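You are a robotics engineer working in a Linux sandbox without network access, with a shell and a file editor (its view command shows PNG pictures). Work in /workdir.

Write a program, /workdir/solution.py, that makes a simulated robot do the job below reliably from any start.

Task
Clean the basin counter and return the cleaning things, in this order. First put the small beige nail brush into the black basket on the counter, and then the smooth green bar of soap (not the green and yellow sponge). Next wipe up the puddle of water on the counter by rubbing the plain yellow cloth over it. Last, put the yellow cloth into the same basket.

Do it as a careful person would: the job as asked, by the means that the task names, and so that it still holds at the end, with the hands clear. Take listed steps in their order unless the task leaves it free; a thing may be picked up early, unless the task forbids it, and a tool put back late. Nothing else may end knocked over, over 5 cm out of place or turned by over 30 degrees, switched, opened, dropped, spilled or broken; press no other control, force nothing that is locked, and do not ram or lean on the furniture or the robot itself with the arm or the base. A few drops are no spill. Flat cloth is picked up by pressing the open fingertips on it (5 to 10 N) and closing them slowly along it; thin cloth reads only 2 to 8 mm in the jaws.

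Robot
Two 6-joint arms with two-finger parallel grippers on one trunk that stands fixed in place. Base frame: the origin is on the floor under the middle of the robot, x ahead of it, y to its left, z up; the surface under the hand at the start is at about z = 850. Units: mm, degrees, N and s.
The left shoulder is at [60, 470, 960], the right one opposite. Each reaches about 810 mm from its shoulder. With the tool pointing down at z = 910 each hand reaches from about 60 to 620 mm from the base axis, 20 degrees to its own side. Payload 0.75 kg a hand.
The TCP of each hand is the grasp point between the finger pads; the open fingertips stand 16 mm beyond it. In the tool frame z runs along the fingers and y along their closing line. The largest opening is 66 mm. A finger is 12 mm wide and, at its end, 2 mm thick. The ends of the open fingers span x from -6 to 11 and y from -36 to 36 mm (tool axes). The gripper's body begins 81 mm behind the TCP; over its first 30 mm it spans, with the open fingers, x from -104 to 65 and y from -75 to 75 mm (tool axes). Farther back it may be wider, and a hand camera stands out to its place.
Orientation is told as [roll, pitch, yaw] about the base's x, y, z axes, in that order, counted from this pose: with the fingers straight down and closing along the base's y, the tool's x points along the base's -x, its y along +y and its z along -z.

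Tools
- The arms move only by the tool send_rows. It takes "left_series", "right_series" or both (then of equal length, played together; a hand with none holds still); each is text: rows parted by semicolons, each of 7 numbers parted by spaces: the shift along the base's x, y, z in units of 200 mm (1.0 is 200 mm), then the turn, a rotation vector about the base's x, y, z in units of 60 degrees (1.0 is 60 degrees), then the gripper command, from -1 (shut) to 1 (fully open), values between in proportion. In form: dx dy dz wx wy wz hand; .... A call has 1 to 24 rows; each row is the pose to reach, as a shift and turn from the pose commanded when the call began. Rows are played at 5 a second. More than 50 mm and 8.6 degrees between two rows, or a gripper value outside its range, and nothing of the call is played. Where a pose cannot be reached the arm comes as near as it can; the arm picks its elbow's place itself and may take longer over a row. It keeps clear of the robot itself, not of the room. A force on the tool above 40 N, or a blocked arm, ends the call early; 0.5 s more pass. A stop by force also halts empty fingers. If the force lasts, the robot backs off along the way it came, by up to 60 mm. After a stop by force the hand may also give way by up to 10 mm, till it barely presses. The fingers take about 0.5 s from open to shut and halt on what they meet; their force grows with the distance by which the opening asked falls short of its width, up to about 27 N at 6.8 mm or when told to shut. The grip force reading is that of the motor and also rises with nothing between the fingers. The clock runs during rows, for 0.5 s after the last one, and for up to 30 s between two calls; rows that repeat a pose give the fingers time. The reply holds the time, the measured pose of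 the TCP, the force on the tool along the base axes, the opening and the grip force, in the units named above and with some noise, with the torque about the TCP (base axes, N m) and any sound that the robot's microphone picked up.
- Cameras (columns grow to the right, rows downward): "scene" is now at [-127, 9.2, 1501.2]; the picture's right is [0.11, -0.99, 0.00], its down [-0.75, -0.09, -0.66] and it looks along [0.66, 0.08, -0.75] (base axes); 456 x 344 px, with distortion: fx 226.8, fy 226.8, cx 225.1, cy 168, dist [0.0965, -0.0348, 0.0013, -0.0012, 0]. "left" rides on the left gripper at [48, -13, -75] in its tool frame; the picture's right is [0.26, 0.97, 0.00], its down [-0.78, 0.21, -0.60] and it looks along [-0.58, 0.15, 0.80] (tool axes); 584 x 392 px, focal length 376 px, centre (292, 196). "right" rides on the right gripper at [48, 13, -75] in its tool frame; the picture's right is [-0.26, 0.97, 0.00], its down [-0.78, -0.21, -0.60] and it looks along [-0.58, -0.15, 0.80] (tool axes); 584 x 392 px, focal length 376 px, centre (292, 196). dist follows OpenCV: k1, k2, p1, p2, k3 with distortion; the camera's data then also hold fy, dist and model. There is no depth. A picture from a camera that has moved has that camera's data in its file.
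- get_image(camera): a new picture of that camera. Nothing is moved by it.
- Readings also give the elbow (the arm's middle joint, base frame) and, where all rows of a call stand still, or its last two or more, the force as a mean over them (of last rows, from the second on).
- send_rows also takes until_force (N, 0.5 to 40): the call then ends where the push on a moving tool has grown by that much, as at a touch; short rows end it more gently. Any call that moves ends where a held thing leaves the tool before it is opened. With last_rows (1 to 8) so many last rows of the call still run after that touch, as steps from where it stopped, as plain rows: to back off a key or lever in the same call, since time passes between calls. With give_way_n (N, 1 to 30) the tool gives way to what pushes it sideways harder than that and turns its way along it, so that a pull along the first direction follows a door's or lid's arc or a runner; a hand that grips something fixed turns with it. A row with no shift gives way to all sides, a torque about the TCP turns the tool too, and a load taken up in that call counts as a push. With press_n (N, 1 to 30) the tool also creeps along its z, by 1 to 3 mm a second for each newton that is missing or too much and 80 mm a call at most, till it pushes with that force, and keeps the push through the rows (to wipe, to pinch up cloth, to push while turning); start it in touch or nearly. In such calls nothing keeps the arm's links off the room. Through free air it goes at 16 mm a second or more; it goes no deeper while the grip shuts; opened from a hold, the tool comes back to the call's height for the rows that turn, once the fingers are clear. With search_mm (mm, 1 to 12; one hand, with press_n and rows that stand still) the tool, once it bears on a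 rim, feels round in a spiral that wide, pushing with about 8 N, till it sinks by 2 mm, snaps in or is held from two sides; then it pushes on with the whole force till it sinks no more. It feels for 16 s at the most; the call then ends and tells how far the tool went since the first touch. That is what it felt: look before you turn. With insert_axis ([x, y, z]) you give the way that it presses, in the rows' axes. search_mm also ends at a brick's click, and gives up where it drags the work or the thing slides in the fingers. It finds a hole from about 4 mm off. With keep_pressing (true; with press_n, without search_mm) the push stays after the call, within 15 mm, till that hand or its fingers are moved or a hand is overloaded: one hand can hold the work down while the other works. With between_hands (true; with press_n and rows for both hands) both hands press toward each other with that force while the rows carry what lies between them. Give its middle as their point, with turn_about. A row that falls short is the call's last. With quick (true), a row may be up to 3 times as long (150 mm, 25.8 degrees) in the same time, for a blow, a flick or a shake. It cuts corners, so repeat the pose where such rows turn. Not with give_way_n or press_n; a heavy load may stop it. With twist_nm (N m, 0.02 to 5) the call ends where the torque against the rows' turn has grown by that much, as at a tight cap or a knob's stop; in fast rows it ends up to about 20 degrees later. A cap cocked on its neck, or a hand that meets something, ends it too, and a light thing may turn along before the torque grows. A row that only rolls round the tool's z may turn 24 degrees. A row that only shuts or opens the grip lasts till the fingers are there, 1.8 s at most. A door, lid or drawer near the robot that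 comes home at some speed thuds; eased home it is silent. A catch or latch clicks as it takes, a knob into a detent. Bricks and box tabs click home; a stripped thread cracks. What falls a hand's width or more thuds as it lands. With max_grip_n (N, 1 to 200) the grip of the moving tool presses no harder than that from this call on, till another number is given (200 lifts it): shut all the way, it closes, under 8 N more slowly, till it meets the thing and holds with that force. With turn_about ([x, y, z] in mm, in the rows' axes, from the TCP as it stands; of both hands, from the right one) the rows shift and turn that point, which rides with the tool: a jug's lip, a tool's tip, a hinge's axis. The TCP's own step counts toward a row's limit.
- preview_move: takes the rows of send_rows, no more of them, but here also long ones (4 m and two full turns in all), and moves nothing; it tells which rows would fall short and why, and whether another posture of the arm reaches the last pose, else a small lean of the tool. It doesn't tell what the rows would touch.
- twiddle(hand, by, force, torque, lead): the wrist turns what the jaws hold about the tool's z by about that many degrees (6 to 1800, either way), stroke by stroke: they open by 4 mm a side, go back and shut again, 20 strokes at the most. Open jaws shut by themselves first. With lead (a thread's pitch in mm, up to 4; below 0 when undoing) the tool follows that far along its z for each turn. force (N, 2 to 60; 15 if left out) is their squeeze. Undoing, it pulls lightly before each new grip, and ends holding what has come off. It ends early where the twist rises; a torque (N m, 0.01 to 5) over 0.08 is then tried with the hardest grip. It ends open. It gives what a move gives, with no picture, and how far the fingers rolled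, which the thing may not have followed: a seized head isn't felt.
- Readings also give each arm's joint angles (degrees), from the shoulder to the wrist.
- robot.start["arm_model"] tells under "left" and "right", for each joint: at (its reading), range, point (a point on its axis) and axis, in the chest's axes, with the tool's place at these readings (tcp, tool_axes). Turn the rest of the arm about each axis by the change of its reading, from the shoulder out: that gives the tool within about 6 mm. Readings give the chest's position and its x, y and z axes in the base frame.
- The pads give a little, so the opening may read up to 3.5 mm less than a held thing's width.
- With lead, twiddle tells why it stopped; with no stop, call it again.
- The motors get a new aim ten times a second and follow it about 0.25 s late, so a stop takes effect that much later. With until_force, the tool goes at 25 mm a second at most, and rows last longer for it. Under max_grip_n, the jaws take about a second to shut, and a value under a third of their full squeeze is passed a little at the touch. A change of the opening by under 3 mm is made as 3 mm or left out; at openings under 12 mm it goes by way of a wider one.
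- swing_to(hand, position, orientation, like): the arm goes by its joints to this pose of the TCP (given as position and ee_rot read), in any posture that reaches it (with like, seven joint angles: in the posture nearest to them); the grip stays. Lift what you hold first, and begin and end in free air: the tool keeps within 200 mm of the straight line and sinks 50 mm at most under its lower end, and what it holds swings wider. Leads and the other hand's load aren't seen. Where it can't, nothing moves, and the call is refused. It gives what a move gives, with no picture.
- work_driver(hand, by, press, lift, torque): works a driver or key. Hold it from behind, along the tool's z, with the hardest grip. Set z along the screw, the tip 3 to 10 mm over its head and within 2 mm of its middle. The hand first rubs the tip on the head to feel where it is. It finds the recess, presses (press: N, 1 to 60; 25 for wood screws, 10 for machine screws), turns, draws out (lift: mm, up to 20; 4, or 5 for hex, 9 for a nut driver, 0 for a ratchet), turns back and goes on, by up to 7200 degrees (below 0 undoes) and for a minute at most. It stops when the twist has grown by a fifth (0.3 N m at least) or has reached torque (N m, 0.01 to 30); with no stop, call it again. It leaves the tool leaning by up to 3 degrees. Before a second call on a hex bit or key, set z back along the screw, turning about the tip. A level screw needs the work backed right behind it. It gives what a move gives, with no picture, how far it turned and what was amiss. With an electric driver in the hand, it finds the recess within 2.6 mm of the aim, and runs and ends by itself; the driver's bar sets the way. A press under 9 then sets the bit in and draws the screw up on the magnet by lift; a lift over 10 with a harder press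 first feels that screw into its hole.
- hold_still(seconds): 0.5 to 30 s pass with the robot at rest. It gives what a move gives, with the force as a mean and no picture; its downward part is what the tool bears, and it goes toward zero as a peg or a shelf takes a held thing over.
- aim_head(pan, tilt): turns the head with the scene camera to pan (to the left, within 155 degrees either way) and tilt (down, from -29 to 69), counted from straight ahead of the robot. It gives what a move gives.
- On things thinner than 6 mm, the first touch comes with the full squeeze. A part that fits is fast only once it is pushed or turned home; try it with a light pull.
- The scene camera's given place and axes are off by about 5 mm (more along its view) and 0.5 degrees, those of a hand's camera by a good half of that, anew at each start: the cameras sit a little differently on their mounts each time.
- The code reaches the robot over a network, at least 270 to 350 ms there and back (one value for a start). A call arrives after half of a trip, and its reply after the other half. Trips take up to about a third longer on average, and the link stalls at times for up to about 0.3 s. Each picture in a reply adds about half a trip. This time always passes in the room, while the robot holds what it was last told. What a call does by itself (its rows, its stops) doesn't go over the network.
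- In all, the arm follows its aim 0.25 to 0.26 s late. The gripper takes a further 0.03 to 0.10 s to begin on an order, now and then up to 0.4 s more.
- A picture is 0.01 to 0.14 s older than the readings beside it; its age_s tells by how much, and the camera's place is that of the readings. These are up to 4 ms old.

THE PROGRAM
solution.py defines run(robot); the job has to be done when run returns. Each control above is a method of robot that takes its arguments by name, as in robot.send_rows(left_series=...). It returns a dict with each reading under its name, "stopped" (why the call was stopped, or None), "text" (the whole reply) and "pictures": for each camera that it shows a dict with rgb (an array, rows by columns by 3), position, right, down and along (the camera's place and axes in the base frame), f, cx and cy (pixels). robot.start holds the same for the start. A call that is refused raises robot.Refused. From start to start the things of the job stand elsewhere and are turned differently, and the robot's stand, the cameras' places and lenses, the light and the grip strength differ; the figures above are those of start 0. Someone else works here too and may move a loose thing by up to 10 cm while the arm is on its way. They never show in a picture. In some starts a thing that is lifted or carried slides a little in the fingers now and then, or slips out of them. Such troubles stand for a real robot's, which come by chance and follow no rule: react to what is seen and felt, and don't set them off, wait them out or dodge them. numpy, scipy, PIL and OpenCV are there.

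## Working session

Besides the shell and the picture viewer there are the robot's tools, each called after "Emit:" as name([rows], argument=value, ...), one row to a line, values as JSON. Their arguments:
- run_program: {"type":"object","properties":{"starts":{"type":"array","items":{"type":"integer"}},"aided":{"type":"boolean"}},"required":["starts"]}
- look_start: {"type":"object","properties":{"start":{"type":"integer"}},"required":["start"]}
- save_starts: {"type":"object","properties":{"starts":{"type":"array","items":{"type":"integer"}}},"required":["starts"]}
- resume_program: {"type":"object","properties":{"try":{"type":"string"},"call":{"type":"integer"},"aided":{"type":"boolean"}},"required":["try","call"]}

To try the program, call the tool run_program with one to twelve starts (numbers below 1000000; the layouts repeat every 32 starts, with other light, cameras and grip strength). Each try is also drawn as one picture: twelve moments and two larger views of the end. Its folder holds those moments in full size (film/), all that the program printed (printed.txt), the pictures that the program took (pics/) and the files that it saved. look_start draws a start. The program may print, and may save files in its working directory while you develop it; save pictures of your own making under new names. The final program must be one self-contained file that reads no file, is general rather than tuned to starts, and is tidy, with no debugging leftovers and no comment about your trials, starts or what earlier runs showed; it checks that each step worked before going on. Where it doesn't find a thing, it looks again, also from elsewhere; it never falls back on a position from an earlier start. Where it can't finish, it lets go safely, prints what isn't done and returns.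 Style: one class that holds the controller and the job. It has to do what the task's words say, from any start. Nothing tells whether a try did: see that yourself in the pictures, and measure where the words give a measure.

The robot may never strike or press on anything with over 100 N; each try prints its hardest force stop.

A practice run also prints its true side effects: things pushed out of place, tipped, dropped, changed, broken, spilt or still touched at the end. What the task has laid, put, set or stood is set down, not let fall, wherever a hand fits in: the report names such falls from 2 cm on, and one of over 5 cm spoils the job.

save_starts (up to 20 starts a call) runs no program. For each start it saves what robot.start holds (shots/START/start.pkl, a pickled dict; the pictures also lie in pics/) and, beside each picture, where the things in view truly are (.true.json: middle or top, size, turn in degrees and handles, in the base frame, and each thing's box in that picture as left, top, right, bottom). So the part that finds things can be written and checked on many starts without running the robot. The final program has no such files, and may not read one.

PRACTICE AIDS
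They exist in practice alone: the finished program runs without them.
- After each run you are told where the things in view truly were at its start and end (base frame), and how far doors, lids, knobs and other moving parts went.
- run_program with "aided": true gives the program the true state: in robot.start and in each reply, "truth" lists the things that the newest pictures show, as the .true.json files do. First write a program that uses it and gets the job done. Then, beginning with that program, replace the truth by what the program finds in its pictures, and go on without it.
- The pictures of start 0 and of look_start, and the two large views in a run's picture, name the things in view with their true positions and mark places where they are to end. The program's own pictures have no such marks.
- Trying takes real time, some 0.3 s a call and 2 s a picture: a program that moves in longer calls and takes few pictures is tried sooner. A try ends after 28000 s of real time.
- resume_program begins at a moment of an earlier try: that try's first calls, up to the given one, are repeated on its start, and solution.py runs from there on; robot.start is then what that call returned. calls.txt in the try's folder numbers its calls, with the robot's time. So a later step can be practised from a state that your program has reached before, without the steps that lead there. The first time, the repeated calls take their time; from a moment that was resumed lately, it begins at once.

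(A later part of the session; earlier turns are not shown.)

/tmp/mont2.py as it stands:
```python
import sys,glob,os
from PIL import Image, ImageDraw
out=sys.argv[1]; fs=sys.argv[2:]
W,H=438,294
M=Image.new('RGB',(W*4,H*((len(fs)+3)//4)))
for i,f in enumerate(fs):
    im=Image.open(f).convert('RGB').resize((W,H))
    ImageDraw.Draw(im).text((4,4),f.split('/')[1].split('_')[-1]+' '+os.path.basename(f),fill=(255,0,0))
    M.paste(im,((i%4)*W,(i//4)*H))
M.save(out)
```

```bash
cd /workdir && sed -n 860,1291p solution.py
```

```text
        """A pose of the open fingertips on the cloth, near its middle."""
        mask = self.sightings(view, "cloth")[0][1]
        spots = np.argwhere(mask[::4, ::4]) * 4
        points = self.on_plane(view, spots[:, ::-1], self.TOP + 10)
        inside = cv2.distanceTransform(self.morph(mask, cv2.MORPH_CLOSE, 15).astype(np.uint8), cv2.DIST_L2, 3)
        merits = np.minimum(inside[tuple(spots.T)], 36) - 0.4 * np.linalg.norm(points - points.mean(axis=0), axis=1)
        best = [np.argmax(merits), *np.argsort(-merits)[np.linspace(10, len(merits) / 2, 7).astype(int)]]
        spot, headings, pitch, roll = np.transpose(list(product(
            best, range(-180, 180, 15), range(-20, 21, 10), (-8, 0, 8))))
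        frames = self.attitude(headings, pitch, roll)
        tcps = points[spot] + np.outer(10 + self.BASKET_FLOOR * self.in_basket(points[spot]), [0, 0, 1])
        nearest = KDTree(points[:, :2])
        off = sum(nearest.query((tcps + side * frames[:, :, 1])[:, :2])[0] for side in (-45, -33, 33, 45))
        costs = (0.05 * pitch ** 2 + 0.2 * roll ** 2 + off - merits[spot]
                 + 3 * self.twist_cost(headings, points.mean(axis=0)))
        i = self.choose(tcps, frames, self.OPENING, costs, self.straight_from(tcps[0]), self.clutter(view, "cloth"))
        if i is None:
            raise RuntimeError("the hand cannot get at the cloth")
        return tcps[i], frames[i]

    def plan_placing(self, kind, grasp):
        """A pose that sets the held thing on the basket's floor, as level as may be and clear of what lies there."""
        x, y, quarter, pitch, roll = np.transpose(list(product(
            range(-90, 91, 10), range(-48, 49, 12), (0, 90, 180, 270), range(-30, 31, 10), (-10, 0, 10))))
        headings = self.basket[3] + quarter
        frames = self.attitude(headings, pitch, roll)
        lowest = np.minimum((frames[:, 2] @ grasp.held.T).min(axis=1), self.fingertip_height(frames, grasp.opening))
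        tcps = self.placed(np.c_[x, y, self.BASKET_FLOOR - lowest], self.basket)
        costs = 0.03 * roll ** 2 + 0.02 * (pitch - grasp.pitch) ** 2 + self.twist_cost(headings, self.basket)
        if kind == "cloth":
            costs += 0.01 * (x ** 2 + y ** 2)
        else:
            jaws = (-10, -grasp.opening / 2 - 10, -12), (13, grasp.opening / 2 + 10, 16)
            load = [(grasp.held.min(axis=0), grasp.held.max(axis=0)), jaws]
            free = self.gaps(tcps, frames, self.occupied, load)
            wall = self.gaps(tcps, frames, self.placed(self.rings(self.BASKET_WALL[:1]), self.basket), load)
            costs += (-0.15 * np.minimum(free, 100) + 0.1 * np.maximum(15 - free, 0) ** 2 + 4 * (quarter % 180 == 0)
                      + 0.2 * np.maximum(15 - wall, 0) ** 2)
        i = self.choose(tcps, frames, grasp.opening, costs, self.hover_height(kind))
        if i is None:
            raise RuntimeError("the hand cannot get into the basket")
        return tcps[i], frames[i]

    def hover_height(self, kind):
        """The height of the TCP at which this thing clears the basket's rim."""
        return self.CARRY + self.CLOTH_HANG * (kind == "cloth")

    def vantage(self, target, heading, distance, pitch=0.0, roll=0.0, hand="left"):
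        """A pose in reach, and high enough for the basket, from which a hand's camera looks at a point."""
        for lean, nearer in product((0, 5, 10, -5, 15, 20, -10, 25, 30, -15), (1.0, 0.9)):
            axes = self.attitude(heading, pitch + lean, roll)
            tcp = target - axes @ (self.CAMERA_AT[hand] + nearer * distance * self.SIGHT[hand])
            tcp[2] = max(tcp[2], self.CARRY)
            if self.posture(tcp, axes, hand) is not None:
                return tcp, axes
        raise RuntimeError(f"the {hand} hand cannot look at {np.round(target)}")

    # ------------------------------------------------------------------ looking for things

    def look_at(self, target, distance=330.0, heading=None, pitch=-5.0, roll=0.0):
        """Bring the left hand's camera over a point and take a picture."""
        heading = self.bearing(target) if heading is None else heading
        self.go(*self.vantage(np.r_[target[:2], self.TOP], heading, distance, pitch, roll))
        return self.look("left")

    def survey(self):
        """Look over the counter from many postures, and calibrate the left arm on these pictures."""
        self.state = self.robot.aim_head(pan=35, tilt=48)
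        views = []
        for sideways, nearer in ((0, 0), (-90, 20), (-180, 20)):
            for x, y, distance, *lean in self.SURVEY:
                views.append(self.look_at((x, y + sideways), distance - nearer, *lean))
            if self.calibrate(views[-2 * len(self.SURVEY):]):
                return
        raise RuntimeError("the arm could not calibrate itself on the counter")

    def candidates(self, rough_places):
        """Points worth a close look: those that the head camera suggests, then others all over the counter."""
        for aside in (None, *self.LOOKOUTS):
            if aside:
                self.go(aside, self.attitude(self.bearing(aside), 10))
            yield from rough_places(self.look("scene"))[:2]
        if self.basket is not None:
            yield self.basket
        yield from map(np.array, self.SEARCH)

    def find(self, kind, *hints):
        """Find the brush, the soap or the cloth, and return a picture of the left hand that shows it well."""
        for point in chain(hints, self.candidates(lambda view: [middle for middle, _ in self.sightings(view, kind)])):
            for _ in range(3):
                view = self.look_at(point)
                seen = self.sightings(view, kind)
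                if not seen:
                    break
                point, aimed = seen[0][0], point
                if np.linalg.norm(point[:2] - aimed[:2]) < 40:
                    return view
        raise RuntimeError(f"the {kind} is nowhere to be seen")

    def find_basket(self):
        """Find the basket and measure it."""
        for point in self.candidates(lambda view: self.guess_basket(view)[:1]):
            if self.inspect_basket(point):
                return
        raise RuntimeError("the basket is nowhere to be seen")

    def inspect_basket(self, guess):
        """Measure the basket and note what covers its floor; return the picture, or None without a basket."""
        for _ in range(3):
            self.go(*self.vantage(np.r_[guess[:2], self.TOP + 50], self.bearing(guess), 420))
            view = self.look("left")
            place = self.measure_basket(view)
            if place is None:
                return None
            guess, aimed = place, guess
            if np.linalg.norm(place[:2] - aimed[:2]) < 70:
                break
        self.basket, self.basket_picture = place, self.look("scene")
        floor = self.placed(np.array(list(product(range(-126, 127, 9), range(-90, 91, 9), [18]))), place)
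        covered = cv2.blur((view.free & ~self.coloured(view, "basket")).astype(np.float32), (7, 7))
        spots = self.pixels(view, floor).astype(np.float32)[None]
        self.occupied = floor[cv2.remap(covered, spots, None, cv2.INTER_LINEAR)[0] > 0.6]
        return view

    def basket_moved(self):
        """Whether the basket's outline has changed in the head camera's view since it was measured."""
        views = self.basket_picture, self.look("scene")
        near = self.covered(views[0], self.rings(self.SHAPES["basket"]), self.basket)
        things = np.any([self.coloured(view, kind) for view in views for kind in self.AREAS], axis=0)
        unclear = self.morph(things | ~views[0].free | ~views[1].free, cv2.MORPH_DILATE, 7)
        changed = (self.morph(near, cv2.MORPH_DILATE, 25) & ~unclear & (np.abs(views[0].light - views[1].light) > 0.6)
                   & (self.coloured(views[0], "basket") != self.coloured(views[1], "basket")))
        return self.morph(changed, cv2.MORPH_OPEN, 3).sum() > 0.045 * near.sum()

    def find_puddle(self):
        """Find the puddle, measure it with the left hand's camera, and choose where to watch it from."""
        def rough_places(view):
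            puddle = self.puddle(view)
            return [] if puddle is None else [puddle.mean(axis=0)]
        for point in self.candidates(rough_places):
            for _ in range(3):
                self.wet = self.puddle(self.look_at(point, 300))
                if self.wet is None:
                    break
                point, aimed = self.wet.mean(axis=0), point
                if np.linalg.norm(point[:2] - aimed[:2]) < 30:
                    self.set_watch(point)
                    return
        raise RuntimeError("the puddle is nowhere to be seen")

    # ------------------------------------------------------------------ picking and placing

    def holding(self, kind):
        low, high = self.WIDTHS[kind]
        return self.jaws["left"] == -1 and low < self.width() < high

    def clutter(self, view, *kinds):
        """Points of the things that a view shows besides these, at a height where they would hinder the fingers."""
        others = np.any([self.coloured(view, other) for other in self.AREAS], axis=0)
        for kind in kinds:
            for _, mask in self.sightings(view, kind)[:1]:
                others &= ~self.morph(mask, cv2.MORPH_DILATE, 7)
        others = self.morph(others, cv2.MORPH_OPEN, 5)
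        spots = np.r_[np.argwhere(others[::7, ::7])[:, ::-1] * 7, self.outline(view, others)[::4]]
        return self.on_plane(view, spots, self.TOP + 18)

    def fingertip_room(self, grasp, points):
        """How near the fingertips of a grasp come down to any of these points."""
        return self.gaps(grasp.tcp[None], grasp.axes[None], points, self.PAD, np.array([grasp.opening]))[0]

    def catches_cloth(self, view, grasp):
        """Whether a fingertip of this grasp would come down on the cloth."""
        for _, mask in self.sightings(view, "cloth")[:1]:
            cloth = self.on_plane(view, np.argwhere(mask[::3, ::3])[:, ::-1] * 3, self.TOP + 12)
            return self.fingertip_room(grasp, cloth) < 1.5
        return False

    def straddle(self, kind):
        """Bring the open fingers down on both sides of the brush or the soap; return the grasp.

        First the thing is nudged clear of the basket and of its neighbours, and the cloth is moved out of
        the fingers' way. Just above the thing it is measured once more. Where that disagrees, it was
        moved or lies otherwise than thought, and it is measured anew from both pictures.
        """
        views, doubts, cloth_moves = [self.find(kind)], 0, 0
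        for _ in range(10):
            thing = self.measure(kind, *views)
            if thing is None:
                raise RuntimeError(f"the {kind} is not where it was seen")
            neighbours, close, push = self.clutter(views[0], kind, "cloth"), [], None
            grasp = self.plan_grasp(thing, self.clutter(views[0], kind))
            if self.nudges_left and grasp is None:
                wall = self.placed(self.rings(self.BASKET_WALL[:1], 200), self.basket)
                push = self.plan_nudge(views[0], thing, wall, 80)
            elif self.nudges_left and self.fingertip_room(grasp, neighbours) < 3:
                push = self.plan_nudge(views[0], thing, neighbours, 55)
            if push:
                self.nudges_left -= 1
                self.nudge(*push)
            elif grasp is None:
                raise RuntimeError(f"the hand cannot get at the {kind}")
            elif cloth_moves < 2 and self.catches_cloth(views[0], grasp):
                self.shift_cloth(self.clutter(views[0], "cloth"))
                cloth_moves += 1
            else:
                self.come_in(grasp.tcp - 50 * grasp.axes[:, 2], grasp.axes, self.CARRY)
                close = [self.look("left")]
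                place = self.measure_again(thing, *close, max(0.75 - 0.25 * doubts, 0.3))
                if self.same_place(thing.place, place, 8 + 2 * doubts):
                    break
                doubts += 1
                self.back_out(self.CARRY)
            views = [self.find(kind, thing.place), *close]
        else:
            raise RuntimeError(f"the {kind} does not come to lie where it can be grasped")
        grasp.tcp = grasp.tcp + np.r_[place[:2] - thing.place[:2], 0]
        self.set_jaws(grasp.opening)
        if self.ease(grasp.tcp - 2 * grasp.on_ground * grasp.axes[:, 2], grasp.axes) > 10:
            self.blocked.append((grasp.tcp, grasp.axes))
            raise RuntimeError(f"the fingers met something beside the {kind}")
        return grasp

    def nudge(self, tcp, axes, push):
        """Bring the shut fingertips down to this pose, and push with them along the counter."""
        self.set_jaws(0)
        if self.come_in(tcp, axes, self.CARRY) < 12:
            self.go(tcp + push, axes, step=6)
        self.back_out(self.CARRY)
        self.set_jaws(self.OPENING)
        self.find_basket()

    def shift_cloth(self, others):
        """Pick up the cloth and lay it down nearby, well away from these points, the puddle and the basket."""
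        self.pinch_cloth()
        tcp, axes = self.picked_at
        shifts = np.array(list(product(range(-60, 61, 15), range(-60, 61, 15), [0])))
        room = KDTree(np.r_[others, self.wet, self.basket_points()][:, :2]).query((tcp + shifts)[:, :2])[0]
        self.picked_at = tcp + shifts[np.argmax(room - 0.1 * np.linalg.norm(shifts, axis=1))], axes
        self.let_go()

    def pick(self, kind):
        """Pick up the brush or the soap and lift it; return the grasp."""
        grasp = self.straddle(kind)
        self.picked_at = grasp.tcp + [0, 0, 2], grasp.axes
        if grasp.on_ground:
            self.press_and_shut(3, 8)
        else:
            self.set_jaws(0, rows=5)
        if not self.holding(kind):
            self.set_jaws(grasp.opening)
            raise RuntimeError(f"the fingers missed the {kind}")
        self.back_out(self.CARRY)
        return grasp

    def pinch_cloth(self):
        """Press the open fingertips on the middle of the cloth, pinch it and lift it."""
        for _ in range(4):
            tcp, axes = self.plan_pinch(self.find("cloth"))
            self.come_in(tcp - 70 * axes[:, 2], axes, self.CARRY)
            close = self.look("left")
            column, row = self.pixels(close, tcp - [0, 0, 10]).round().astype(int)
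            if self.coloured(close, "cloth")[max(row - 50, 0):row + 60, column - 70:column + 70].mean() > 0.6:
                break
            self.back_out(self.CARRY)
        else:
            raise RuntimeError("the cloth does not keep its place")
        self.ease(tcp, axes)
        self.picked_at = tcp + [0, 0, 15], axes
        self.press_and_shut(6, 14)
        self.back_out(self.CARRY)
        if not self.cloth_in_hand():
            self.blocked.append((tcp, axes))
            raise RuntimeError("the fingers missed the cloth")

    def cloth_in_hand(self):
        """Whether the jaws hold something and the left camera sees yellow round their tips."""
        view = self.look("left")
        column, row = self.pixels(view, self.pose()[0] + [0, 0, -30]).round().astype(int)
        share = self.coloured(view, "cloth")[:max(row, 0) + 40, column - 100:column + 100].mean()
        return self.holding("cloth") and share > 0.1

    def set_in_basket(self, kind, grasp):
        """Carry what the hand holds over the basket, lower it till it rests on the floor, and let go."""
        tcp, axes = self.plan_placing(kind, grasp)
        hover = self.hover_height(kind)
        self.rise(hover)
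        self.go(self.backed_off(tcp, axes, hover), axes, step=25, within=5.0)
        if not self.holding(kind):
            raise RuntimeError(f"the {kind} slipped out")
        if self.basket_moved():
            raise RuntimeError("the basket was moved")
        self.go(tcp - 65 * axes[:, 2], axes, step=15)
        if self.ease(tcp, axes) > 45:
            raise RuntimeError(f"the {kind} met something on its way down")
        self.set_jaws(grasp.opening, rows=5)
        self.back_out(self.CARRY)
        self.set_jaws(self.OPENING)

    def let_go(self):
        """Set what the hand holds back where it was picked up, lift the hand clear and open it."""
        for _ in range(3):
            with suppress(RuntimeError, self.robot.Refused):
                if self.jaws["left"] == -1 and self.width() > self.WIDTHS["cloth"][0]:
                    if np.linalg.norm(self.pose()[0] - self.picked_at[0]) > 30:
                        self.back_out(self.CARRY)
                        self.come_in(*self.picked_at, self.CARRY)
                    self.set_jaws(self.OPENING)
                self.back_out(self.CARRY)
                break
        self.set_jaws(self.OPENING)

    # ------------------------------------------------------------------ wiping

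    def glance(self, pose):
        """A picture of the right hand's camera from this pose, after which that hand makes room again."""
        self.go(*pose, hand="right")
        view = self.look("right")
        self.go(pose[0] + [0, -200, 40], pose[1], hand="right")
        return view

    def set_watch(self, middle):
        """Choose where the right hand's camera watches the puddle from, and note how far off it maps its middle."""
        self.go(self.LOOKOUTS[1], self.attitude(0, 10))
        for heading, distance in ((80, 400), (65, 380), (95, 430)):
            pose = self.vantage(middle, heading, distance, 15, hand="right")
            seen = self.puddle(self.glance(pose))
            if seen is not None and np.linalg.norm(seen.mean(axis=0) - middle) < 90:
                self.watch = SimpleNamespace(pose=pose, middle=middle, offset=seen.mean(axis=0) - middle)
                return
        raise RuntimeError("the right hand's camera does not see the puddle")

    def water_left(self):
        """The wet points round where the puddle was."""
        wet, shown = self.water(self.glance(self.watch.pose))
        points = self.map_points(np.stack(np.indices(wet.shape)[::-1], -1)) - self.watch.offset
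        distance = np.linalg.norm(points - self.watch.middle, axis=2)
        if shown[distance < 60].mean() < 0.8:
            raise RuntimeError("the wiped place is hidden from the right hand's camera")
        return points[wet & (distance < 130)]

    def lean_to_reach(self, point):
        """Tool axes, leant outward no more than needed, with which the hand gets to a point and up from it."""
        outward = self.turn([0, 0, self.bearing(point)])[:, 0]
        for lean in range(0, 41, 5):
            axes = self.turn(np.cross(outward, [0, 0, lean])) @ self.attitude(0)
            if all(self.posture(tcp, axes) is not None for tcp in (point, self.backed_off(point, axes, self.CARRY))):
                return axes
        raise RuntimeError(f"the left hand cannot reach {np.round(point)}")

    def rub(self, wet):
        """Press the cloth on the counter and rub it to and fro over these points, along the counter's edge."""
        low, high = wet.min(axis=0), wet.max(axis=0)
        lanes = np.linspace(low[0], high[0], 2 * int((high[0] - low[0]) / 30 + 1) + 1)
        ends = high[1] + 25, low[1] - 25
        axes = self.lean_to_reach(np.array([high[0] + 5, ends[1] - 5, self.TOP + 22]))
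        self.come_in(np.array([lanes[0], ends[0], self.TOP + 22]), axes, self.CARRY)
        self.play([[0] * 6] * 8, press_n=self.WIPE_FORCE)
        for i, x in enumerate(np.r_[lanes, lanes[-1]]):
            self.go([x, ends[(i + 1) % 2], self.pose()[0][2]], axes, step=12, press_n=self.WIPE_FORCE)
            if not self.holding("cloth"):
                raise RuntimeError("the cloth slipped out")
        self.back_out(self.CARRY)

    def wipe(self):
        """Rub the cloth over the puddle till no water is seen any more."""
        self.pinch_cloth()
        for _ in range(5):
            self.rub(self.wet)
            self.go(self.backed_off(*self.picked_at, self.CARRY), self.attitude(0))
            wet = self.water_left()
            if len(wet) < 30:
                return
            self.wet = wet
        raise RuntimeError("water is still left")

    # ------------------------------------------------------------------ the job

    def check_in_basket(self, kind):
        """Look into the basket, and see that the thing lies wholly within its rim."""
        view = self.inspect_basket(self.basket)
        rim = self.TOP + self.SHAPES["basket"][-1][3]
        for middle, mask in self.sightings(view, kind) if view else []:
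            within_rim = self.in_basket(self.on_plane(view, np.argwhere(mask)[:, ::-1], rim), 3)
            if self.in_basket(middle, 20) and within_rim.mean() > 0.97:
                return
        raise RuntimeError(f"the {kind} is not seen in the basket")

    def put_away(self, kind):
        """Put the brush or the soap into the basket."""
        self.set_in_basket(kind, self.pick(kind))
        self.check_in_basket(kind)

    def put_cloth_away(self):
        """Put the cloth into the basket."""
        if not self.holding("cloth"):
            self.pinch_cloth()
        grasp = SimpleNamespace(opening=self.OPENING, pitch=0.0, held=np.array([(0, 0, 55.0)]))
        self.set_in_basket("cloth", grasp)
        self.check_in_basket("cloth")

    def attempt(self, step, *arguments):
        """Do a step, and tell whether it is done.

        After a mishap the hand lets go safely, the basket is measured again, and the step begins anew.
        """
        for tries in range(self.TRIES):
            try:
                if tries and self.basket is not None:
                    self.find_basket()
                step(*arguments)
                return True
            except Exception as mishap:
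                print(f"Mishap: {mishap}.")
                self.let_go()
        return False

    def run(self):
        """Do the steps in their order, and stop at one that cannot be done."""
        steps = [("look over the counter", self.survey),
                 ("find the puddle", self.find_puddle),
                 ("find the basket", self.find_basket),
                 ("put the nail brush into the basket", self.put_away, "brush"),
                 ("put the soap into the basket", self.put_away, "soap"),
                 ("wipe up the puddle", self.wipe),
                 ("put the cloth into the basket", self.put_cloth_away)]
        while steps and self.attempt(*steps[0][1:]):
            steps.pop(0)
        print("Not done: " + "; ".join(step[0] for step in steps) + "." if steps else "All done.")


def run(robot):
    CounterCleaner(robot).run()
```

Emit:
run_program(starts=[200,201,202,203,204,205,206,207,208,209,210,211])

```text
start 200: the program ran to its end; ended at 387 s after 185 calls; force stops 1, the hardest at 40 N; side effects: none; picture: runs/041_start200/film.png
truly, at the start (base frame, mm): nail brush middle [326.0, 441.0, 867.0], turned 158.0 degrees; bar of soap middle [582.0, 230.0, 865.0], turned -11.0 degrees; yellow duster middle [367.0, 268.0, 865.0], its own corners [[311.0, 261.0, 851.0], [378.0, 270.0, 851.0], [495.0, 247.0, 852.0], [342.0, 368.0, 852.0]], 42% lying open; cleaning basket middle [445.0, 672.0, 923.0], turned 6.0 degrees; sponge middle [530.0, 370.0, 866.0]
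truly, at the end (base frame, mm): nail brush middle [495.0, 650.0, 871.0], turned -84.0 degrees; cleaning basket top [445.0, 672.0, 854.0], turned 6.0 degrees; bar of soap middle [423.0, 654.0, 869.0], turned 97.0 degrees; yellow duster middle [413.0, 685.0, 880.0], its own corners [[366.0, 624.0, 858.0], [429.0, 703.0, 864.0], [451.0, 614.0, 887.0], [405.0, 723.0, 855.0]], 18% lying open; cleaning basket middle [445.0, 672.0, 923.0], turned 6.0 degrees; checked cloth middle [310.0, 670.0, 871.0], its own corners [[370.0, 774.0, 867.0], [379.0, 567.0, 855.0], [341.0, 584.0, 858.0], [344.0, 779.0, 903.0]], 44% lying open; sponge middle [530.0, 370.0, 866.0]
truly, parts that move: top left drawer slides from 0 (shut) to 420 (open) mm: 0 at the start, 0 to 0 on the way, 0 at the end; washer water valve turns from 0 (shut) to 90 (open) degrees: -0 at the start, -0 to -0 on the way, -0 at the end; fan switch turns from 8 (shut) to -8 (open) degrees: 8 at the start, 8 to 8 on the way, 8 at the end; mirror light switch turns from 8 (shut) to -8 (open) degrees: -8 at the start, -8 to -8 on the way, -8 at the end; room light switch turns from 8 (shut) to -8 (open) degrees: -8 at the start, -8 to -8 on the way, -8 at the end; basin tap turns from 0 (shut) to 90 (open) degrees: 0 at the start, 0 to 0 on the way, 0 at the end; left cupboard door turns from 0 (shut) to 100 (open) degrees: 0 at the start, 0 to 0 on the way, 0 at the end
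Mishap: a move was stopped (stopped in row 5 (left hand): the force on the tool passed its limit at 40 N (the readings are from after the stop); the commanded pose is now the measured one).
All done.

start 201: the program ran to its end; ended at 325 s after 152 calls; force stops 0; side effects: none; picture: runs/041_start201/film.png
truly, at the start (base frame, mm): nail brush middle [485.0, 398.0, 867.0], turned 147.0 degrees; bar of soap middle [606.0, 237.0, 865.0], turned -180.0 degrees; yellow duster middle [466.0, 268.0, 865.0], its own corners [[411.0, 262.0, 851.0], [479.0, 271.0, 851.0], [569.0, 257.0, 891.0], [436.0, 371.0, 851.0]], 42% lying open; cleaning basket middle [480.0, 618.0, 923.0], turned -7.0 degrees
truly, at the end (base frame, mm): nail brush middle [523.0, 585.0, 871.0], turned -93.0 degrees; bar of soap middle [456.0, 615.0, 869.0], turned -102.0 degrees; yellow duster middle [471.0, 599.0, 882.0], its own corners [[432.0, 546.0, 855.0], [482.0, 606.0, 876.0], [507.0, 580.0, 861.0], [399.0, 618.0, 855.0]], 21% lying open; cleaning basket middle [479.0, 618.0, 923.0], turned -7.0 degrees; checked cloth middle [348.0, 647.0, 870.0], its own corners [[429.0, 735.0, 866.0], [390.0, 531.0, 855.0], [356.0, 554.0, 859.0], [406.0, 746.0, 903.0]], 44% lying open
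truly, parts that move: top left drawer slides from 0 (shut) to 420 (open) mm: 0 at the start, 0 to 0 on the way, 0 at the end; left cupboard door turns from 0 (shut) to 100 (open) degrees: 0 at the start, 0 to 0 on the way, 0 at the end
All done.

start 202: the program ran to its end; ended at 337 s after 154 calls; force stops 0; side effects: none; picture: runs/041_start202/film.png
truly, at the start (base frame, mm): nail brush middle [286.0, 375.0, 867.0], turned 18.0 degrees; bar of soap middle [578.0, 245.0, 865.0], turned -147.0 degrees; yellow duster middle [416.0, 269.0, 865.0], its own corners [[361.0, 262.0, 851.0], [428.0, 270.0, 851.0], [535.0, 243.0, 866.0], [391.0, 370.0, 851.0]], 43% lying open; cleaning basket middle [432.0, 657.0, 923.0], turned -148.0 degrees; sponge middle [580.0, 370.0, 866.0]
truly, at the end (base frame, mm): nail brush middle [375.0, 647.0, 871.0], turned -56.0 degrees; bar of soap middle [465.0, 662.0, 869.0], turned -149.0 degrees; yellow duster middle [423.0, 644.0, 889.0], its own corners [[400.0, 598.0, 855.0], [420.0, 665.0, 855.0], [491.0, 657.0, 885.0], [390.0, 673.0, 866.0]], 19% lying open; cleaning basket middle [432.0, 657.0, 923.0], turned -148.0 degrees; checked cloth middle [552.0, 718.0, 871.0], its own corners [[545.0, 598.0, 867.0], [445.0, 780.0, 855.0], [487.0, 781.0, 858.0], [570.0, 605.0, 904.0]], 44% lying open
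truly, parts that move: glass spray trigger turns from 0 (shut) to 20 (open) degrees: -0 at the start, -0 to -0 on the way, -0 at the end; top left drawer slides from 0 (shut) to 420 (open) mm: 0 at the start, 0 to 0 on the way, 0 at the end; fan switch turns from 8 (shut) to -8 (open) degrees: 8 at the start, 8 to 8 on the way, 8 at the end; left cupboard door turns from 0 (shut) to 100 (open) degrees: 0 at the start, 0 to 0 on the way, 0 at the end
All done.

start 203: the program ran to its end; ended at 349 s after 164 calls; force stops 0; side effects: none; picture: runs/041_start203/film.png
truly, at the start (base frame, mm): nail brush middle [268.0, 398.0, 867.0], turned -94.0 degrees; cleaning basket top [349.0, 631.0, 854.0], turned -176.0 degrees; bar of soap middle [578.0, 279.0, 865.0], turned 5.0 degrees; yellow duster middle [367.0, 268.0, 865.0], its own corners [[311.0, 261.0, 851.0], [378.0, 270.0, 851.0], [495.0, 247.0, 852.0], [342.0, 368.0, 852.0]], 42% lying open; cleaning basket middle [349.0, 631.0, 923.0], turned -176.0 degrees; sponge middle [530.0, 370.0, 866.0]
truly, at the end (base frame, mm): nail brush middle [298.0, 604.0, 871.0], turned 94.0 degrees; cleaning basket top [349.0, 631.0, 854.0], turned -177.0 degrees; bar of soap middle [371.0, 656.0, 869.0], turned 92.0 degrees; yellow duster middle [346.0, 628.0, 884.0], its own corners [[345.0, 589.0, 855.0], [385.0, 638.0, 885.0], [330.0, 631.0, 855.0], [255.0, 637.0, 873.0]], 23% lying open; cleaning basket middle [349.0, 631.0, 923.0], turned -177.0 degrees; checked cloth middle [484.0, 626.0, 871.0], its own corners [[420.0, 525.0, 867.0], [420.0, 732.0, 855.0], [458.0, 715.0, 858.0], [445.0, 518.0, 904.0]], 44% lying open
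truly, parts that move: top left drawer slides from 0 (shut) to 420 (open) mm: 0 at the start, 0 to 0 on the way, 0 at the end; fan switch turns from 8 (shut) to -8 (open) degrees: 8 at the start, 8 to 8 on the way, 8 at the end; mirror light switch turns from 8 (shut) to -8 (open) degrees: -8 at the start, -8 to -8 on the way, -8 at the end; room light switch turns from 8 (shut) to -8 (open) degrees: -8 at the start, -8 to -8 on the way, -8 at the end; basin tap turns from 0 (shut) to 90 (open) degrees: 0 at the start, 0 to 0 on the way, 0 at the end; left cupboard door turns from 0 (shut) to 100 (open) degrees: 0 at the start, 0 to 0 on the way, 0 at the end
All done.

start 204: the program ran to its end; ended at 354 s after 161 calls; force stops 0; side effects: none; picture: runs/041_start204/film.png
truly, at the start (base frame, mm): nail brush middle [389.0, 397.0, 867.0], turned 175.0 degrees; cleaning basket top [494.0, 624.0, 854.0], turned 176.0 degrees; bar of soap middle [622.0, 198.0, 865.0], turned -47.0 degrees; yellow duster middle [417.0, 218.0, 865.0], its own corners [[361.0, 211.0, 851.0], [428.0, 220.0, 851.0], [545.0, 197.0, 852.0], [392.0, 318.0, 852.0]], 42% lying open; cleaning basket middle [494.0, 624.0, 923.0], turned 176.0 degrees; sponge middle [580.0, 320.0, 866.0]
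truly, at the end (base frame, mm): nail brush middle [444.0, 601.0, 871.0], turned -96.0 degrees; cleaning basket top [494.0, 624.0, 854.0], turned 176.0 degrees; bar of soap middle [516.0, 668.0, 869.0], turned 87.0 degrees; yellow duster middle [476.0, 611.0, 894.0], its own corners [[428.0, 588.0, 889.0], [463.0, 642.0, 889.0], [500.0, 592.0, 855.0], [470.0, 669.0, 878.0]], 21% lying open; cleaning basket middle [494.0, 624.0, 923.0], turned 176.0 degrees; checked cloth middle [627.0, 602.0, 871.0], its own corners [[550.0, 510.0, 867.0], [578.0, 715.0, 855.0], [613.0, 694.0, 859.0], [575.0, 500.0, 904.0]], 44% lying open; sponge middle [580.0, 320.0, 866.0]
truly, parts that move: top left drawer slides from 0 (shut) to 420 (open) mm: 0 at the start, 0 to 0 on the way, 0 at the end; fan switch turns from 8 (shut) to -8 (open) degrees: 8 at the start, 8 to 8 on the way, 8 at the end; mirror light switch turns from 8 (shut) to -8 (open) degrees: -8 at the start, -8 to -8 on the way, -8 at the end; room light switch turns from 8 (shut) to -8 (open) degrees: -8 at the start, -8 to -8 on the way, -8 at the end; washer water valve turns from 0 (shut) to 90 (open) degrees: -0 at the start, -0 to -0 on the way, -0 at the end; left cupboard door turns from 0 (shut) to 100 (open) degrees: 0 at the start, 0 to 0 on the way, 0 at the end
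All done.

start 205: the program ran to its end; ended at 339 s after 161 calls; force stops 0; side effects: none; picture: runs/041_start205/film.png
truly, at the start (base frame, mm): nail brush middle [510.0, 392.0, 867.0], turned -22.0 degrees; cleaning basket top [453.0, 596.0, 854.0], turned 172.0 degrees; bar of soap middle [683.0, 208.0, 865.0], turned 16.0 degrees; yellow duster middle [467.0, 218.0, 865.0], its own corners [[411.0, 211.0, 851.0], [478.0, 220.0, 851.0], [595.0, 197.0, 852.0], [442.0, 318.0, 852.0]], 42% lying open; cleaning basket middle [453.0, 596.0, 923.0], turned 172.0 degrees
truly, at the end (base frame, mm): nail brush middle [399.0, 570.0, 871.0], turned 83.0 degrees; bar of soap middle [474.0, 619.0, 869.0], turned 79.0 degrees; yellow duster middle [444.0, 598.0, 892.0], its own corners [[399.0, 585.0, 889.0], [440.0, 599.0, 861.0], [501.0, 622.0, 862.0], [391.0, 632.0, 890.0]], 23% lying open; cleaning basket middle [453.0, 596.0, 923.0], turned 172.0 degrees; checked cloth middle [584.0, 564.0, 870.0], its own corners [[500.0, 478.0, 868.0], [543.0, 681.0, 855.0], [578.0, 657.0, 858.0], [524.0, 466.0, 905.0]], 44% lying open
truly, parts that move: top left drawer slides from 0 (shut) to 420 (open) mm: 0 at the start, 0 to 0 on the way, 0 at the end; fan switch turns from 8 (shut) to -8 (open) degrees: 8 at the start, 8 to 8 on the way, 8 at the end; mirror light switch turns from 8 (shut) to -8 (open) degrees: -8 at the start, -8 to -8 on the way, -8 at the end; room light switch turns from 8 (shut) to -8 (open) degrees: -8 at the start, -8 to -8 on the way, -8 at the end; left cupboard door turns from 0 (shut) to 100 (open) degrees: 0 at the start, 0 to 0 on the way, 0 at the end
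All done.

start 206: the program ran to its end; ended at 360 s after 162 calls; force stops 0; side effects: none; picture: runs/041_start206/film.png
truly, at the start (base frame, mm): nail brush middle [465.0, 429.0, 867.0], turned 95.0 degrees; bar of soap middle [597.0, 243.0, 865.0], turned -129.0 degrees; yellow duster middle [417.0, 268.0, 865.0], its own corners [[361.0, 261.0, 851.0], [428.0, 270.0, 851.0], [545.0, 247.0, 852.0], [392.0, 368.0, 852.0]], 42% lying open; cleaning basket middle [465.0, 713.0, 923.0], turned 173.0 degrees; sponge middle [580.0, 370.0, 866.0]
truly, at the end (base frame, mm): nail brush middle [411.0, 708.0, 871.0], turned -98.0 degrees; cleaning basket top [465.0, 713.0, 854.0], turned 173.0 degrees; bar of soap middle [483.0, 736.0, 869.0], turned -97.0 degrees; yellow duster middle [447.0, 705.0, 891.0], its own corners [[407.0, 705.0, 889.0], [461.0, 710.0, 881.0], [454.0, 673.0, 855.0], [451.0, 794.0, 872.0]], 24% lying open; cleaning basket middle [465.0, 713.0, 923.0], turned 173.0 degrees; checked cloth middle [596.0, 683.0, 871.0], its own corners [[515.0, 596.0, 867.0], [554.0, 799.0, 855.0], [588.0, 776.0, 859.0], [538.0, 585.0, 904.0]], 44% lying open
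truly, parts that move: glass spray trigger turns from 0 (shut) to 20 (open) degrees: -0 at the start, -0 to -0 on the way, -0 at the end; top left drawer slides from 0 (shut) to 420 (open) mm: 0 at the start, 0 to 0 on the way, 0 at the end; fan switch turns from 8 (shut) to -8 (open) degrees: 8 at the start, 8 to 8 on the way, 8 at the end; left cupboard door turns from 0 (shut) to 100 (open) degrees: 0 at the start, 0 to 0 on the way, 0 at the end
All done.

start 207: the program ran to its end; ended at 350 s after 166 calls; force stops 0; side effects: none; picture: runs/041_start207/film.png
truly, at the start (base frame, mm): nail brush middle [239.0, 493.0, 867.0], turned 160.0 degrees; bar of soap middle [634.0, 359.0, 865.0], turned 96.0 degrees; yellow duster middle [367.0, 318.0, 865.0], its own corners [[311.0, 311.0, 851.0], [378.0, 320.0, 851.0], [495.0, 297.0, 852.0], [342.0, 418.0, 852.0]], 42% lying open; cleaning basket middle [443.0, 671.0, 923.0], turned 89.0 degrees; checked cloth middle [427.0, 537.0, 870.0], its own corners [[332.0, 610.0, 865.0], [538.0, 591.0, 855.0], [518.0, 557.0, 858.0], [323.0, 585.0, 904.0]], 45% lying open
truly, at the end (base frame, mm): nail brush middle [443.0, 726.0, 871.0], turned -179.0 degrees; cleaning basket top [443.0, 671.0, 854.0], turned 89.0 degrees; bar of soap middle [446.0, 652.0, 869.0], turned 174.0 degrees; yellow duster middle [446.0, 689.0, 889.0], its own corners [[409.0, 670.0, 880.0], [450.0, 659.0, 883.0], [441.0, 726.0, 889.0], [385.0, 736.0, 867.0]], 17% lying open; cleaning basket middle [443.0, 671.0, 923.0], turned 89.0 degrees; checked cloth middle [427.0, 537.0, 870.0], its own corners [[332.0, 610.0, 865.0], [538.0, 591.0, 855.0], [518.0, 557.0, 858.0], [323.0, 585.0, 904.0]], 45%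 lying open; sponge middle [530.0, 420.0, 866.0]
truly, parts that move: top left drawer slides from 0 (shut) to 420 (open) mm: 0 at the start, 0 to 0 on the way, 0 at the end; glass spray trigger turns from 0 (shut) to 20 (open) degrees: -0 at the start, -0 to -0 on the way, -0 at the end; fan switch turns from 8 (shut) to -8 (open) degrees: 8 at the start, 8 to 8 on the way, 8 at the end; mirror light switch turns from 8 (shut) to -8 (open) degrees: -8 at the start, -8 to -8 on the way, -8 at the end; room light switch turns from 8 (shut) to -8 (open) degrees: -8 at the start, -8 to -8 on the way, -8 at the end; washer water valve turns from 0 (shut) to 90 (open) degrees: -0 at the start, -0 to -0 on the way, -0 at the end; left cupboard door turns from 0 (shut) to 100 (open) degrees: 0 at the start, 0 to 0 on the way, 0 at the end
All done.

start 208: the program ran to its end; ended at 336 s after 157 calls; force stops 0; side effects: none; picture: runs/041_start208/film.png
truly, at the start (base frame, mm): nail brush middle [420.0, 554.0, 867.0], turned -104.0 degrees; bar of soap middle [672.0, 289.0, 865.0], turned -172.0 degrees; yellow duster middle [417.0, 318.0, 865.0], its own corners [[361.0, 311.0, 851.0], [428.0, 320.0, 851.0], [545.0, 297.0, 852.0], [392.0, 418.0, 852.0]], 42% lying open; cleaning basket middle [490.0, 763.0, 923.0], turned -176.0 degrees; sponge middle [580.0, 420.0, 866.0]
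truly, at the end (base frame, mm): nail brush middle [438.0, 790.0, 871.0], turned -89.0 degrees; bar of soap middle [513.0, 787.0, 869.0], turned -87.0 degrees; yellow duster middle [479.0, 759.0, 890.0], its own corners [[446.0, 705.0, 857.0], [481.0, 796.0, 890.0], [538.0, 765.0, 880.0], [442.0, 794.0, 890.0]], 20% lying open; cleaning basket middle [490.0, 763.0, 923.0], turned -176.0 degrees; checked cloth middle [625.0, 758.0, 871.0], its own corners [[561.0, 657.0, 867.0], [561.0, 864.0, 855.0], [599.0, 848.0, 859.0], [586.0, 650.0, 904.0]], 43% lying open; sponge middle [580.0, 420.0, 866.0]
truly, parts that move: top left drawer slides from 0 (shut) to 420 (open) mm: 0 at the start, 0 to 0 on the way, 0 at the end; fan switch turns from 8 (shut) to -8 (open) degrees: 8 at the start, 8 to 8 on the way, 8 at the end; mirror light switch turns from 8 (shut) to -8 (open) degrees: -8 at the start, -8 to -8 on the way, -8 at the end; room light switch turns from 8 (shut) to -8 (open) degrees: -8 at the start, -8 to -8 on the way, -8 at the end; basin tap turns from 0 (shut) to 90 (open) degrees: 0 at the start, 0 to 0 on the way, 0 at the end; washer water valve turns from 0 (shut) to 90 (open) degrees: -0 at the start, -0 to -0 on the way, -0 at the end; left cupboard door turns from 0 (shut) to 100 (open) degrees: 0 at the start, 0 to 0 on the way, 0 at the end
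All done.

start 209: the program ran to its end; ended at 380 s after 170 calls; force stops 0; side effects: none; picture: runs/041_start209/film.png
truly, at the start (base frame, mm): nail brush middle [260.0, 349.0, 867.0], turned 37.0 degrees; cleaning basket top [400.0, 619.0, 854.0], turned 164.0 degrees; bar of soap middle [576.0, 193.0, 865.0], turned 79.0 degrees; yellow duster middle [367.0, 218.0, 865.0], its own corners [[311.0, 211.0, 851.0], [378.0, 220.0, 851.0], [495.0, 197.0, 852.0], [342.0, 318.0, 852.0]], 42% lying open; cleaning basket middle [400.0, 619.0, 923.0], turned 164.0 degrees; sponge middle [530.0, 320.0, 866.0]
truly, at the end (base frame, mm): nail brush middle [347.0, 622.0, 871.0], turned 73.0 degrees; bar of soap middle [415.0, 615.0, 869.0], turned -109.0 degrees; yellow duster middle [407.0, 618.0, 888.0], its own corners [[366.0, 570.0, 855.0], [435.0, 650.0, 855.0], [437.0, 620.0, 886.0], [365.0, 672.0, 872.0]], 21% lying open; cleaning basket middle [400.0, 619.0, 923.0], turned 164.0 degrees; checked cloth middle [525.0, 569.0, 871.0], its own corners [[431.0, 495.0, 870.0], [501.0, 690.0, 855.0], [531.0, 662.0, 857.0], [452.0, 480.0, 905.0]], 44% lying open
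truly, parts that move: top left drawer slides from 0 (shut) to 420 (open) mm: 0 at the start, 0 to 0 on the way, 0 at the end; fan switch turns from 8 (shut) to -8 (open) degrees: 8 at the start, 8 to 8 on the way, 8 at the end; mirror light switch turns from 8 (shut) to -8 (open) degrees: -8 at the start, -8 to -8 on the way, -8 at the end; room light switch turns from 8 (shut) to -8 (open) degrees: -8 at the start, -8 to -8 on the way, -8 at the end; basin tap turns from 0 (shut) to 90 (open) degrees: 0 at the start, 0 to 0 on the way, 0 at the end; left cupboard door turns from 0 (shut) to 100 (open) degrees: 0 at the start, 0 to 0 on the way, 0 at the end
All done.

start 210: the program ran to its end; ended at 364 s after 173 calls; force stops 0; side effects: none; picture: runs/041_start210/film.png
truly, at the start (base frame, mm): nail brush middle [321.0, 393.0, 867.0], turned -35.0 degrees; bar of soap middle [606.0, 234.0, 865.0], turned -60.0 degrees; yellow duster middle [417.0, 268.0, 865.0], its own corners [[361.0, 261.0, 851.0], [428.0, 270.0, 851.0], [545.0, 247.0, 852.0], [392.0, 368.0, 852.0]], 42% lying open; cleaning basket middle [412.0, 656.0, 923.0], turned -87.0 degrees
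truly, at the end (base frame, mm): nail brush middle [402.0, 604.0, 871.0], turned 2.0 degrees; cleaning basket top [412.0, 656.0, 854.0], turned -87.0 degrees; bar of soap middle [411.0, 678.0, 869.0], turned 3.0 degrees; yellow duster middle [427.0, 647.0, 892.0], its own corners [[451.0, 603.0, 855.0], [403.0, 607.0, 889.0], [434.0, 703.0, 879.0], [376.0, 645.0, 876.0]], 19% lying open; cleaning basket middle [412.0, 656.0, 923.0], turned -87.0 degrees; checked cloth middle [419.0, 790.0, 871.0], its own corners [[519.0, 725.0, 867.0], [312.0, 729.0, 855.0], [329.0, 767.0, 859.0], [526.0, 750.0, 905.0]], 44% lying open
truly, parts that move: top left drawer slides from 0 (shut) to 420 (open) mm: 0 at the start, 0 to 0 on the way, 0 at the end; fan switch turns from 8 (shut) to -8 (open) degrees: 8 at the start, 8 to 8 on the way, 8 at the end; mirror light switch turns from 8 (shut) to -8 (open) degrees: -8 at the start, -8 to -8 on the way, -8 at the end; room light switch turns from 8 (shut) to -8 (open) degrees: -8 at the start, -8 to -8 on the way, -8 at the end; left cupboard door turns from 0 (shut) to 100 (open) degrees: 0 at the start, 0 to 0 on the way, 0 at the end
All done.

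start 211: the program ran to its end; ended at 344 s after 155 calls; force stops 0; side effects: none; picture: runs/041_start211/film.png
truly, at the start (base frame, mm): nail brush middle [359.0, 392.0, 867.0], turned -50.0 degrees; cleaning basket top [401.0, 641.0, 854.0], turned 162.0 degrees; bar of soap middle [582.0, 243.0, 865.0], turned 51.0 degrees; yellow duster middle [417.0, 267.0, 865.0], its own corners [[362.0, 262.0, 851.0], [428.0, 270.0, 851.0], [545.0, 247.0, 852.0], [391.0, 364.0, 851.0]], 41% lying open; cleaning basket middle [401.0, 641.0, 923.0], turned 162.0 degrees
truly, at the end (base frame, mm): nail brush middle [346.0, 644.0, 871.0], turned 70.0 degrees; cleaning basket top [401.0, 641.0, 854.0], turned 162.0 degrees; bar of soap middle [413.0, 625.0, 869.0], turned 71.0 degrees; yellow duster middle [384.0, 644.0, 896.0], its own corners [[328.0, 637.0, 889.0], [373.0, 689.0, 888.0], [427.0, 594.0, 890.0], [413.0, 688.0, 855.0]], 22% lying open; cleaning basket middle [401.0, 641.0, 923.0], turned 162.0 degrees; checked cloth middle [525.0, 588.0, 871.0], its own corners [[428.0, 517.0, 867.0], [504.0, 710.0, 855.0], [533.0, 681.0, 858.0], [450.0, 501.0, 904.0]], 44% lying open
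truly, parts that move: top left drawer slides from 0 (shut) to 420 (open) mm: 0 at the start, 0 to 0 on the way, 0 at the end; fan switch turns from 8 (shut) to -8 (open) degrees: 8 at the start, 8 to 8 on the way, 8 at the end; mirror light switch turns from 8 (shut) to -8 (open) degrees: -8 at the start, -8 to -8 on the way, -8 at the end; room light switch turns from 8 (shut) to -8 (open) degrees: -8 at the start, -8 to -8 on the way, -8 at the end; left cupboard door turns from 0 (shut) to 100 (open) degrees: 0 at the start, 0 to 0 on the way, 0 at the end
All done.
```

```bash
cd /workdir && ls -d runs/041_* && ls /tmp/mont.py /tmp/mont2.py && python3 /tmp/mont.py right /tmp/m_right.png runs/041_start* && python3 /tmp/mont.py left /tmp/m_left.png runs/041_start* && cat /tmp/mont.py && ls runs/041_start200 runs/041_start200/pics | head -120
```

```text
runs/041_start200
runs/041_start201
runs/041_start202
runs/041_start203
runs/041_start204
runs/041_start205
runs/041_start206
runs/041_start207
runs/041_start208
runs/041_start209
runs/041_start210
runs/041_start211
/tmp/mont.py
/tmp/mont2.py
import sys,glob,os
from PIL import Image, ImageDraw
kind=sys.argv[1]; out=sys.argv[2]; runs=sys.argv[3:]
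W,H=438,294
M=Image.new('RGB',(W*4,H*((len(runs)+3)//4)))
for i,r in enumerate(runs):
    fs=sorted(glob.glob(r+'/pics/*_%s.png'%kind), key=lambda f:int(os.path.basename(f).split('_')[0]))
    im=Image.open(fs[-1]).convert('RGB').resize((W,H))
    ImageDraw.Draw(im).text((4,4),r.split('_')[-1]+' '+os.path.basename(fs[-1]),fill=(255,0,0))
    M.paste(im,((i%4)*W,(i//4)*H))
M.save(out)
runs/041_start200:
calls.txt
film
film.png
pics
printed.txt
solution.py

runs/041_start200/pics:
000_left.json
000_left.png
000_right.json
000_right.png
000_scene.json
000_scene.png
003_left.json
003_left.png
006_left.json
006_left.png
008_left.json
008_left.png
011_left.json
011_left.png
013_left.json
013_left.png
016_left.json
016_left.png
018_left.json
018_left.png
021_left.json
021_left.png
023_left.json
023_left.png
026_left.json
026_left.png
027_scene.json
027_scene.png
029_left.json
029_left.png
033_right.json
033_right.png
036_scene.json
036_scene.png
038_left.json
038_left.png
039_scene.json
039_scene.png
040_scene.json
040_scene.png
042_left.json
042_left.png
050_left.json
050_left.png
065_scene.json
065_scene.png
083_left.json
083_left.png
084_scene.json
084_scene.png
085_scene.json
085_scene.png
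087_left.json
087_left.png
095_left.json
095_left.png
116_scene.json
116_scene.png
118_left.json
118_left.png
119_scene.json
119_scene.png
120_scene.json
120_scene.png
122_left.json
122_left.png
129_left.json
129_left.png
142_scene.json
142_scene.png
156_left.json
156_left.png
157_scene.json
157_scene.png
158_scene.json
158_scene.png
160_left.json
160_left.png
167_left.json
167_left.png
179_left.json
179_left.png
201_right.json
201_right.png
205_scene.json
205_scene.png
218_left.json
218_left.png
219_scene.json
219_scene.png
```

```bash
cd /workdir && grep -n -i "stop" runs/041_start200/calls.txt | head; echo ---; cut -c1-200 runs/041_start200/calls.txt | sed -n 40,110p
```

```text
---
40 66.8 s send_rows
41 67.1 s get_image
42 69.1 s send_rows
43 70.9 s send_rows
44 72.8 s send_rows
45 74.6 s send_rows
46 76.4 s send_rows
47 78.2 s send_rows
48 80.4 s send_rows
49 83.8 s send_rows
50 89.4 s send_rows
51 91.0 s send_rows
52 91.3 s get_image
53 94.5 s send_rows
54 96.3 s send_rows
55 98.1 s send_rows
56 99.9 s send_rows
57 101.7 s send_rows
58 103.6 s send_rows
59 105.4 s send_rows
60 107.0 s send_rows
61 109.4 s send_rows
62 112.8 s send_rows
63 114.4 s send_rows
64 116.2 s send_rows
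65 120.0 s send_rows
66 120.3 s get_image
67 122.0 s get_image
68 122.5 s get_image
69 126.5 s send_rows
70 126.8 s get_image
71 129.3 s send_rows
72 131.9 s send_rows
73 133.7 s send_rows
74 135.6 s send_rows
75 137.4 s send_rows
76 137.7 s get_image
77 139.7 s send_rows
78 141.5 s send_rows
79 143.3 s send_rows
80 145.1 s send_rows
81 146.7 s send_rows
82 151.7 s send_rows
83 155.2 s send_rows
84 157.4 s send_rows
85 159.0 s send_rows
86 162.0 s send_rows
87 163.9 s send_rows
88 165.7 s send_rows
89 167.5 s send_rows
90 169.3 s send_rows
91 171.3 s send_rows
92 174.7 s send_rows
93 175.0 s get_image
94 179.5 s send_rows
95 179.8 s get_image
96 181.3 s get_image
97 181.8 s get_image
98 185.6 s send_rows
99 185.8 s get_image
100 188.2 s send_rows
101 190.9 s send_rows
102 192.7 s send_rows
103 194.5 s send_rows
104 196.3 s send_rows
105 196.6 s get_image
106 198.6 s send_rows
107 200.4 s send_rows
108 202.2 s send_rows
109 204.2 s send_rows
110 209.7 s send_rows
```

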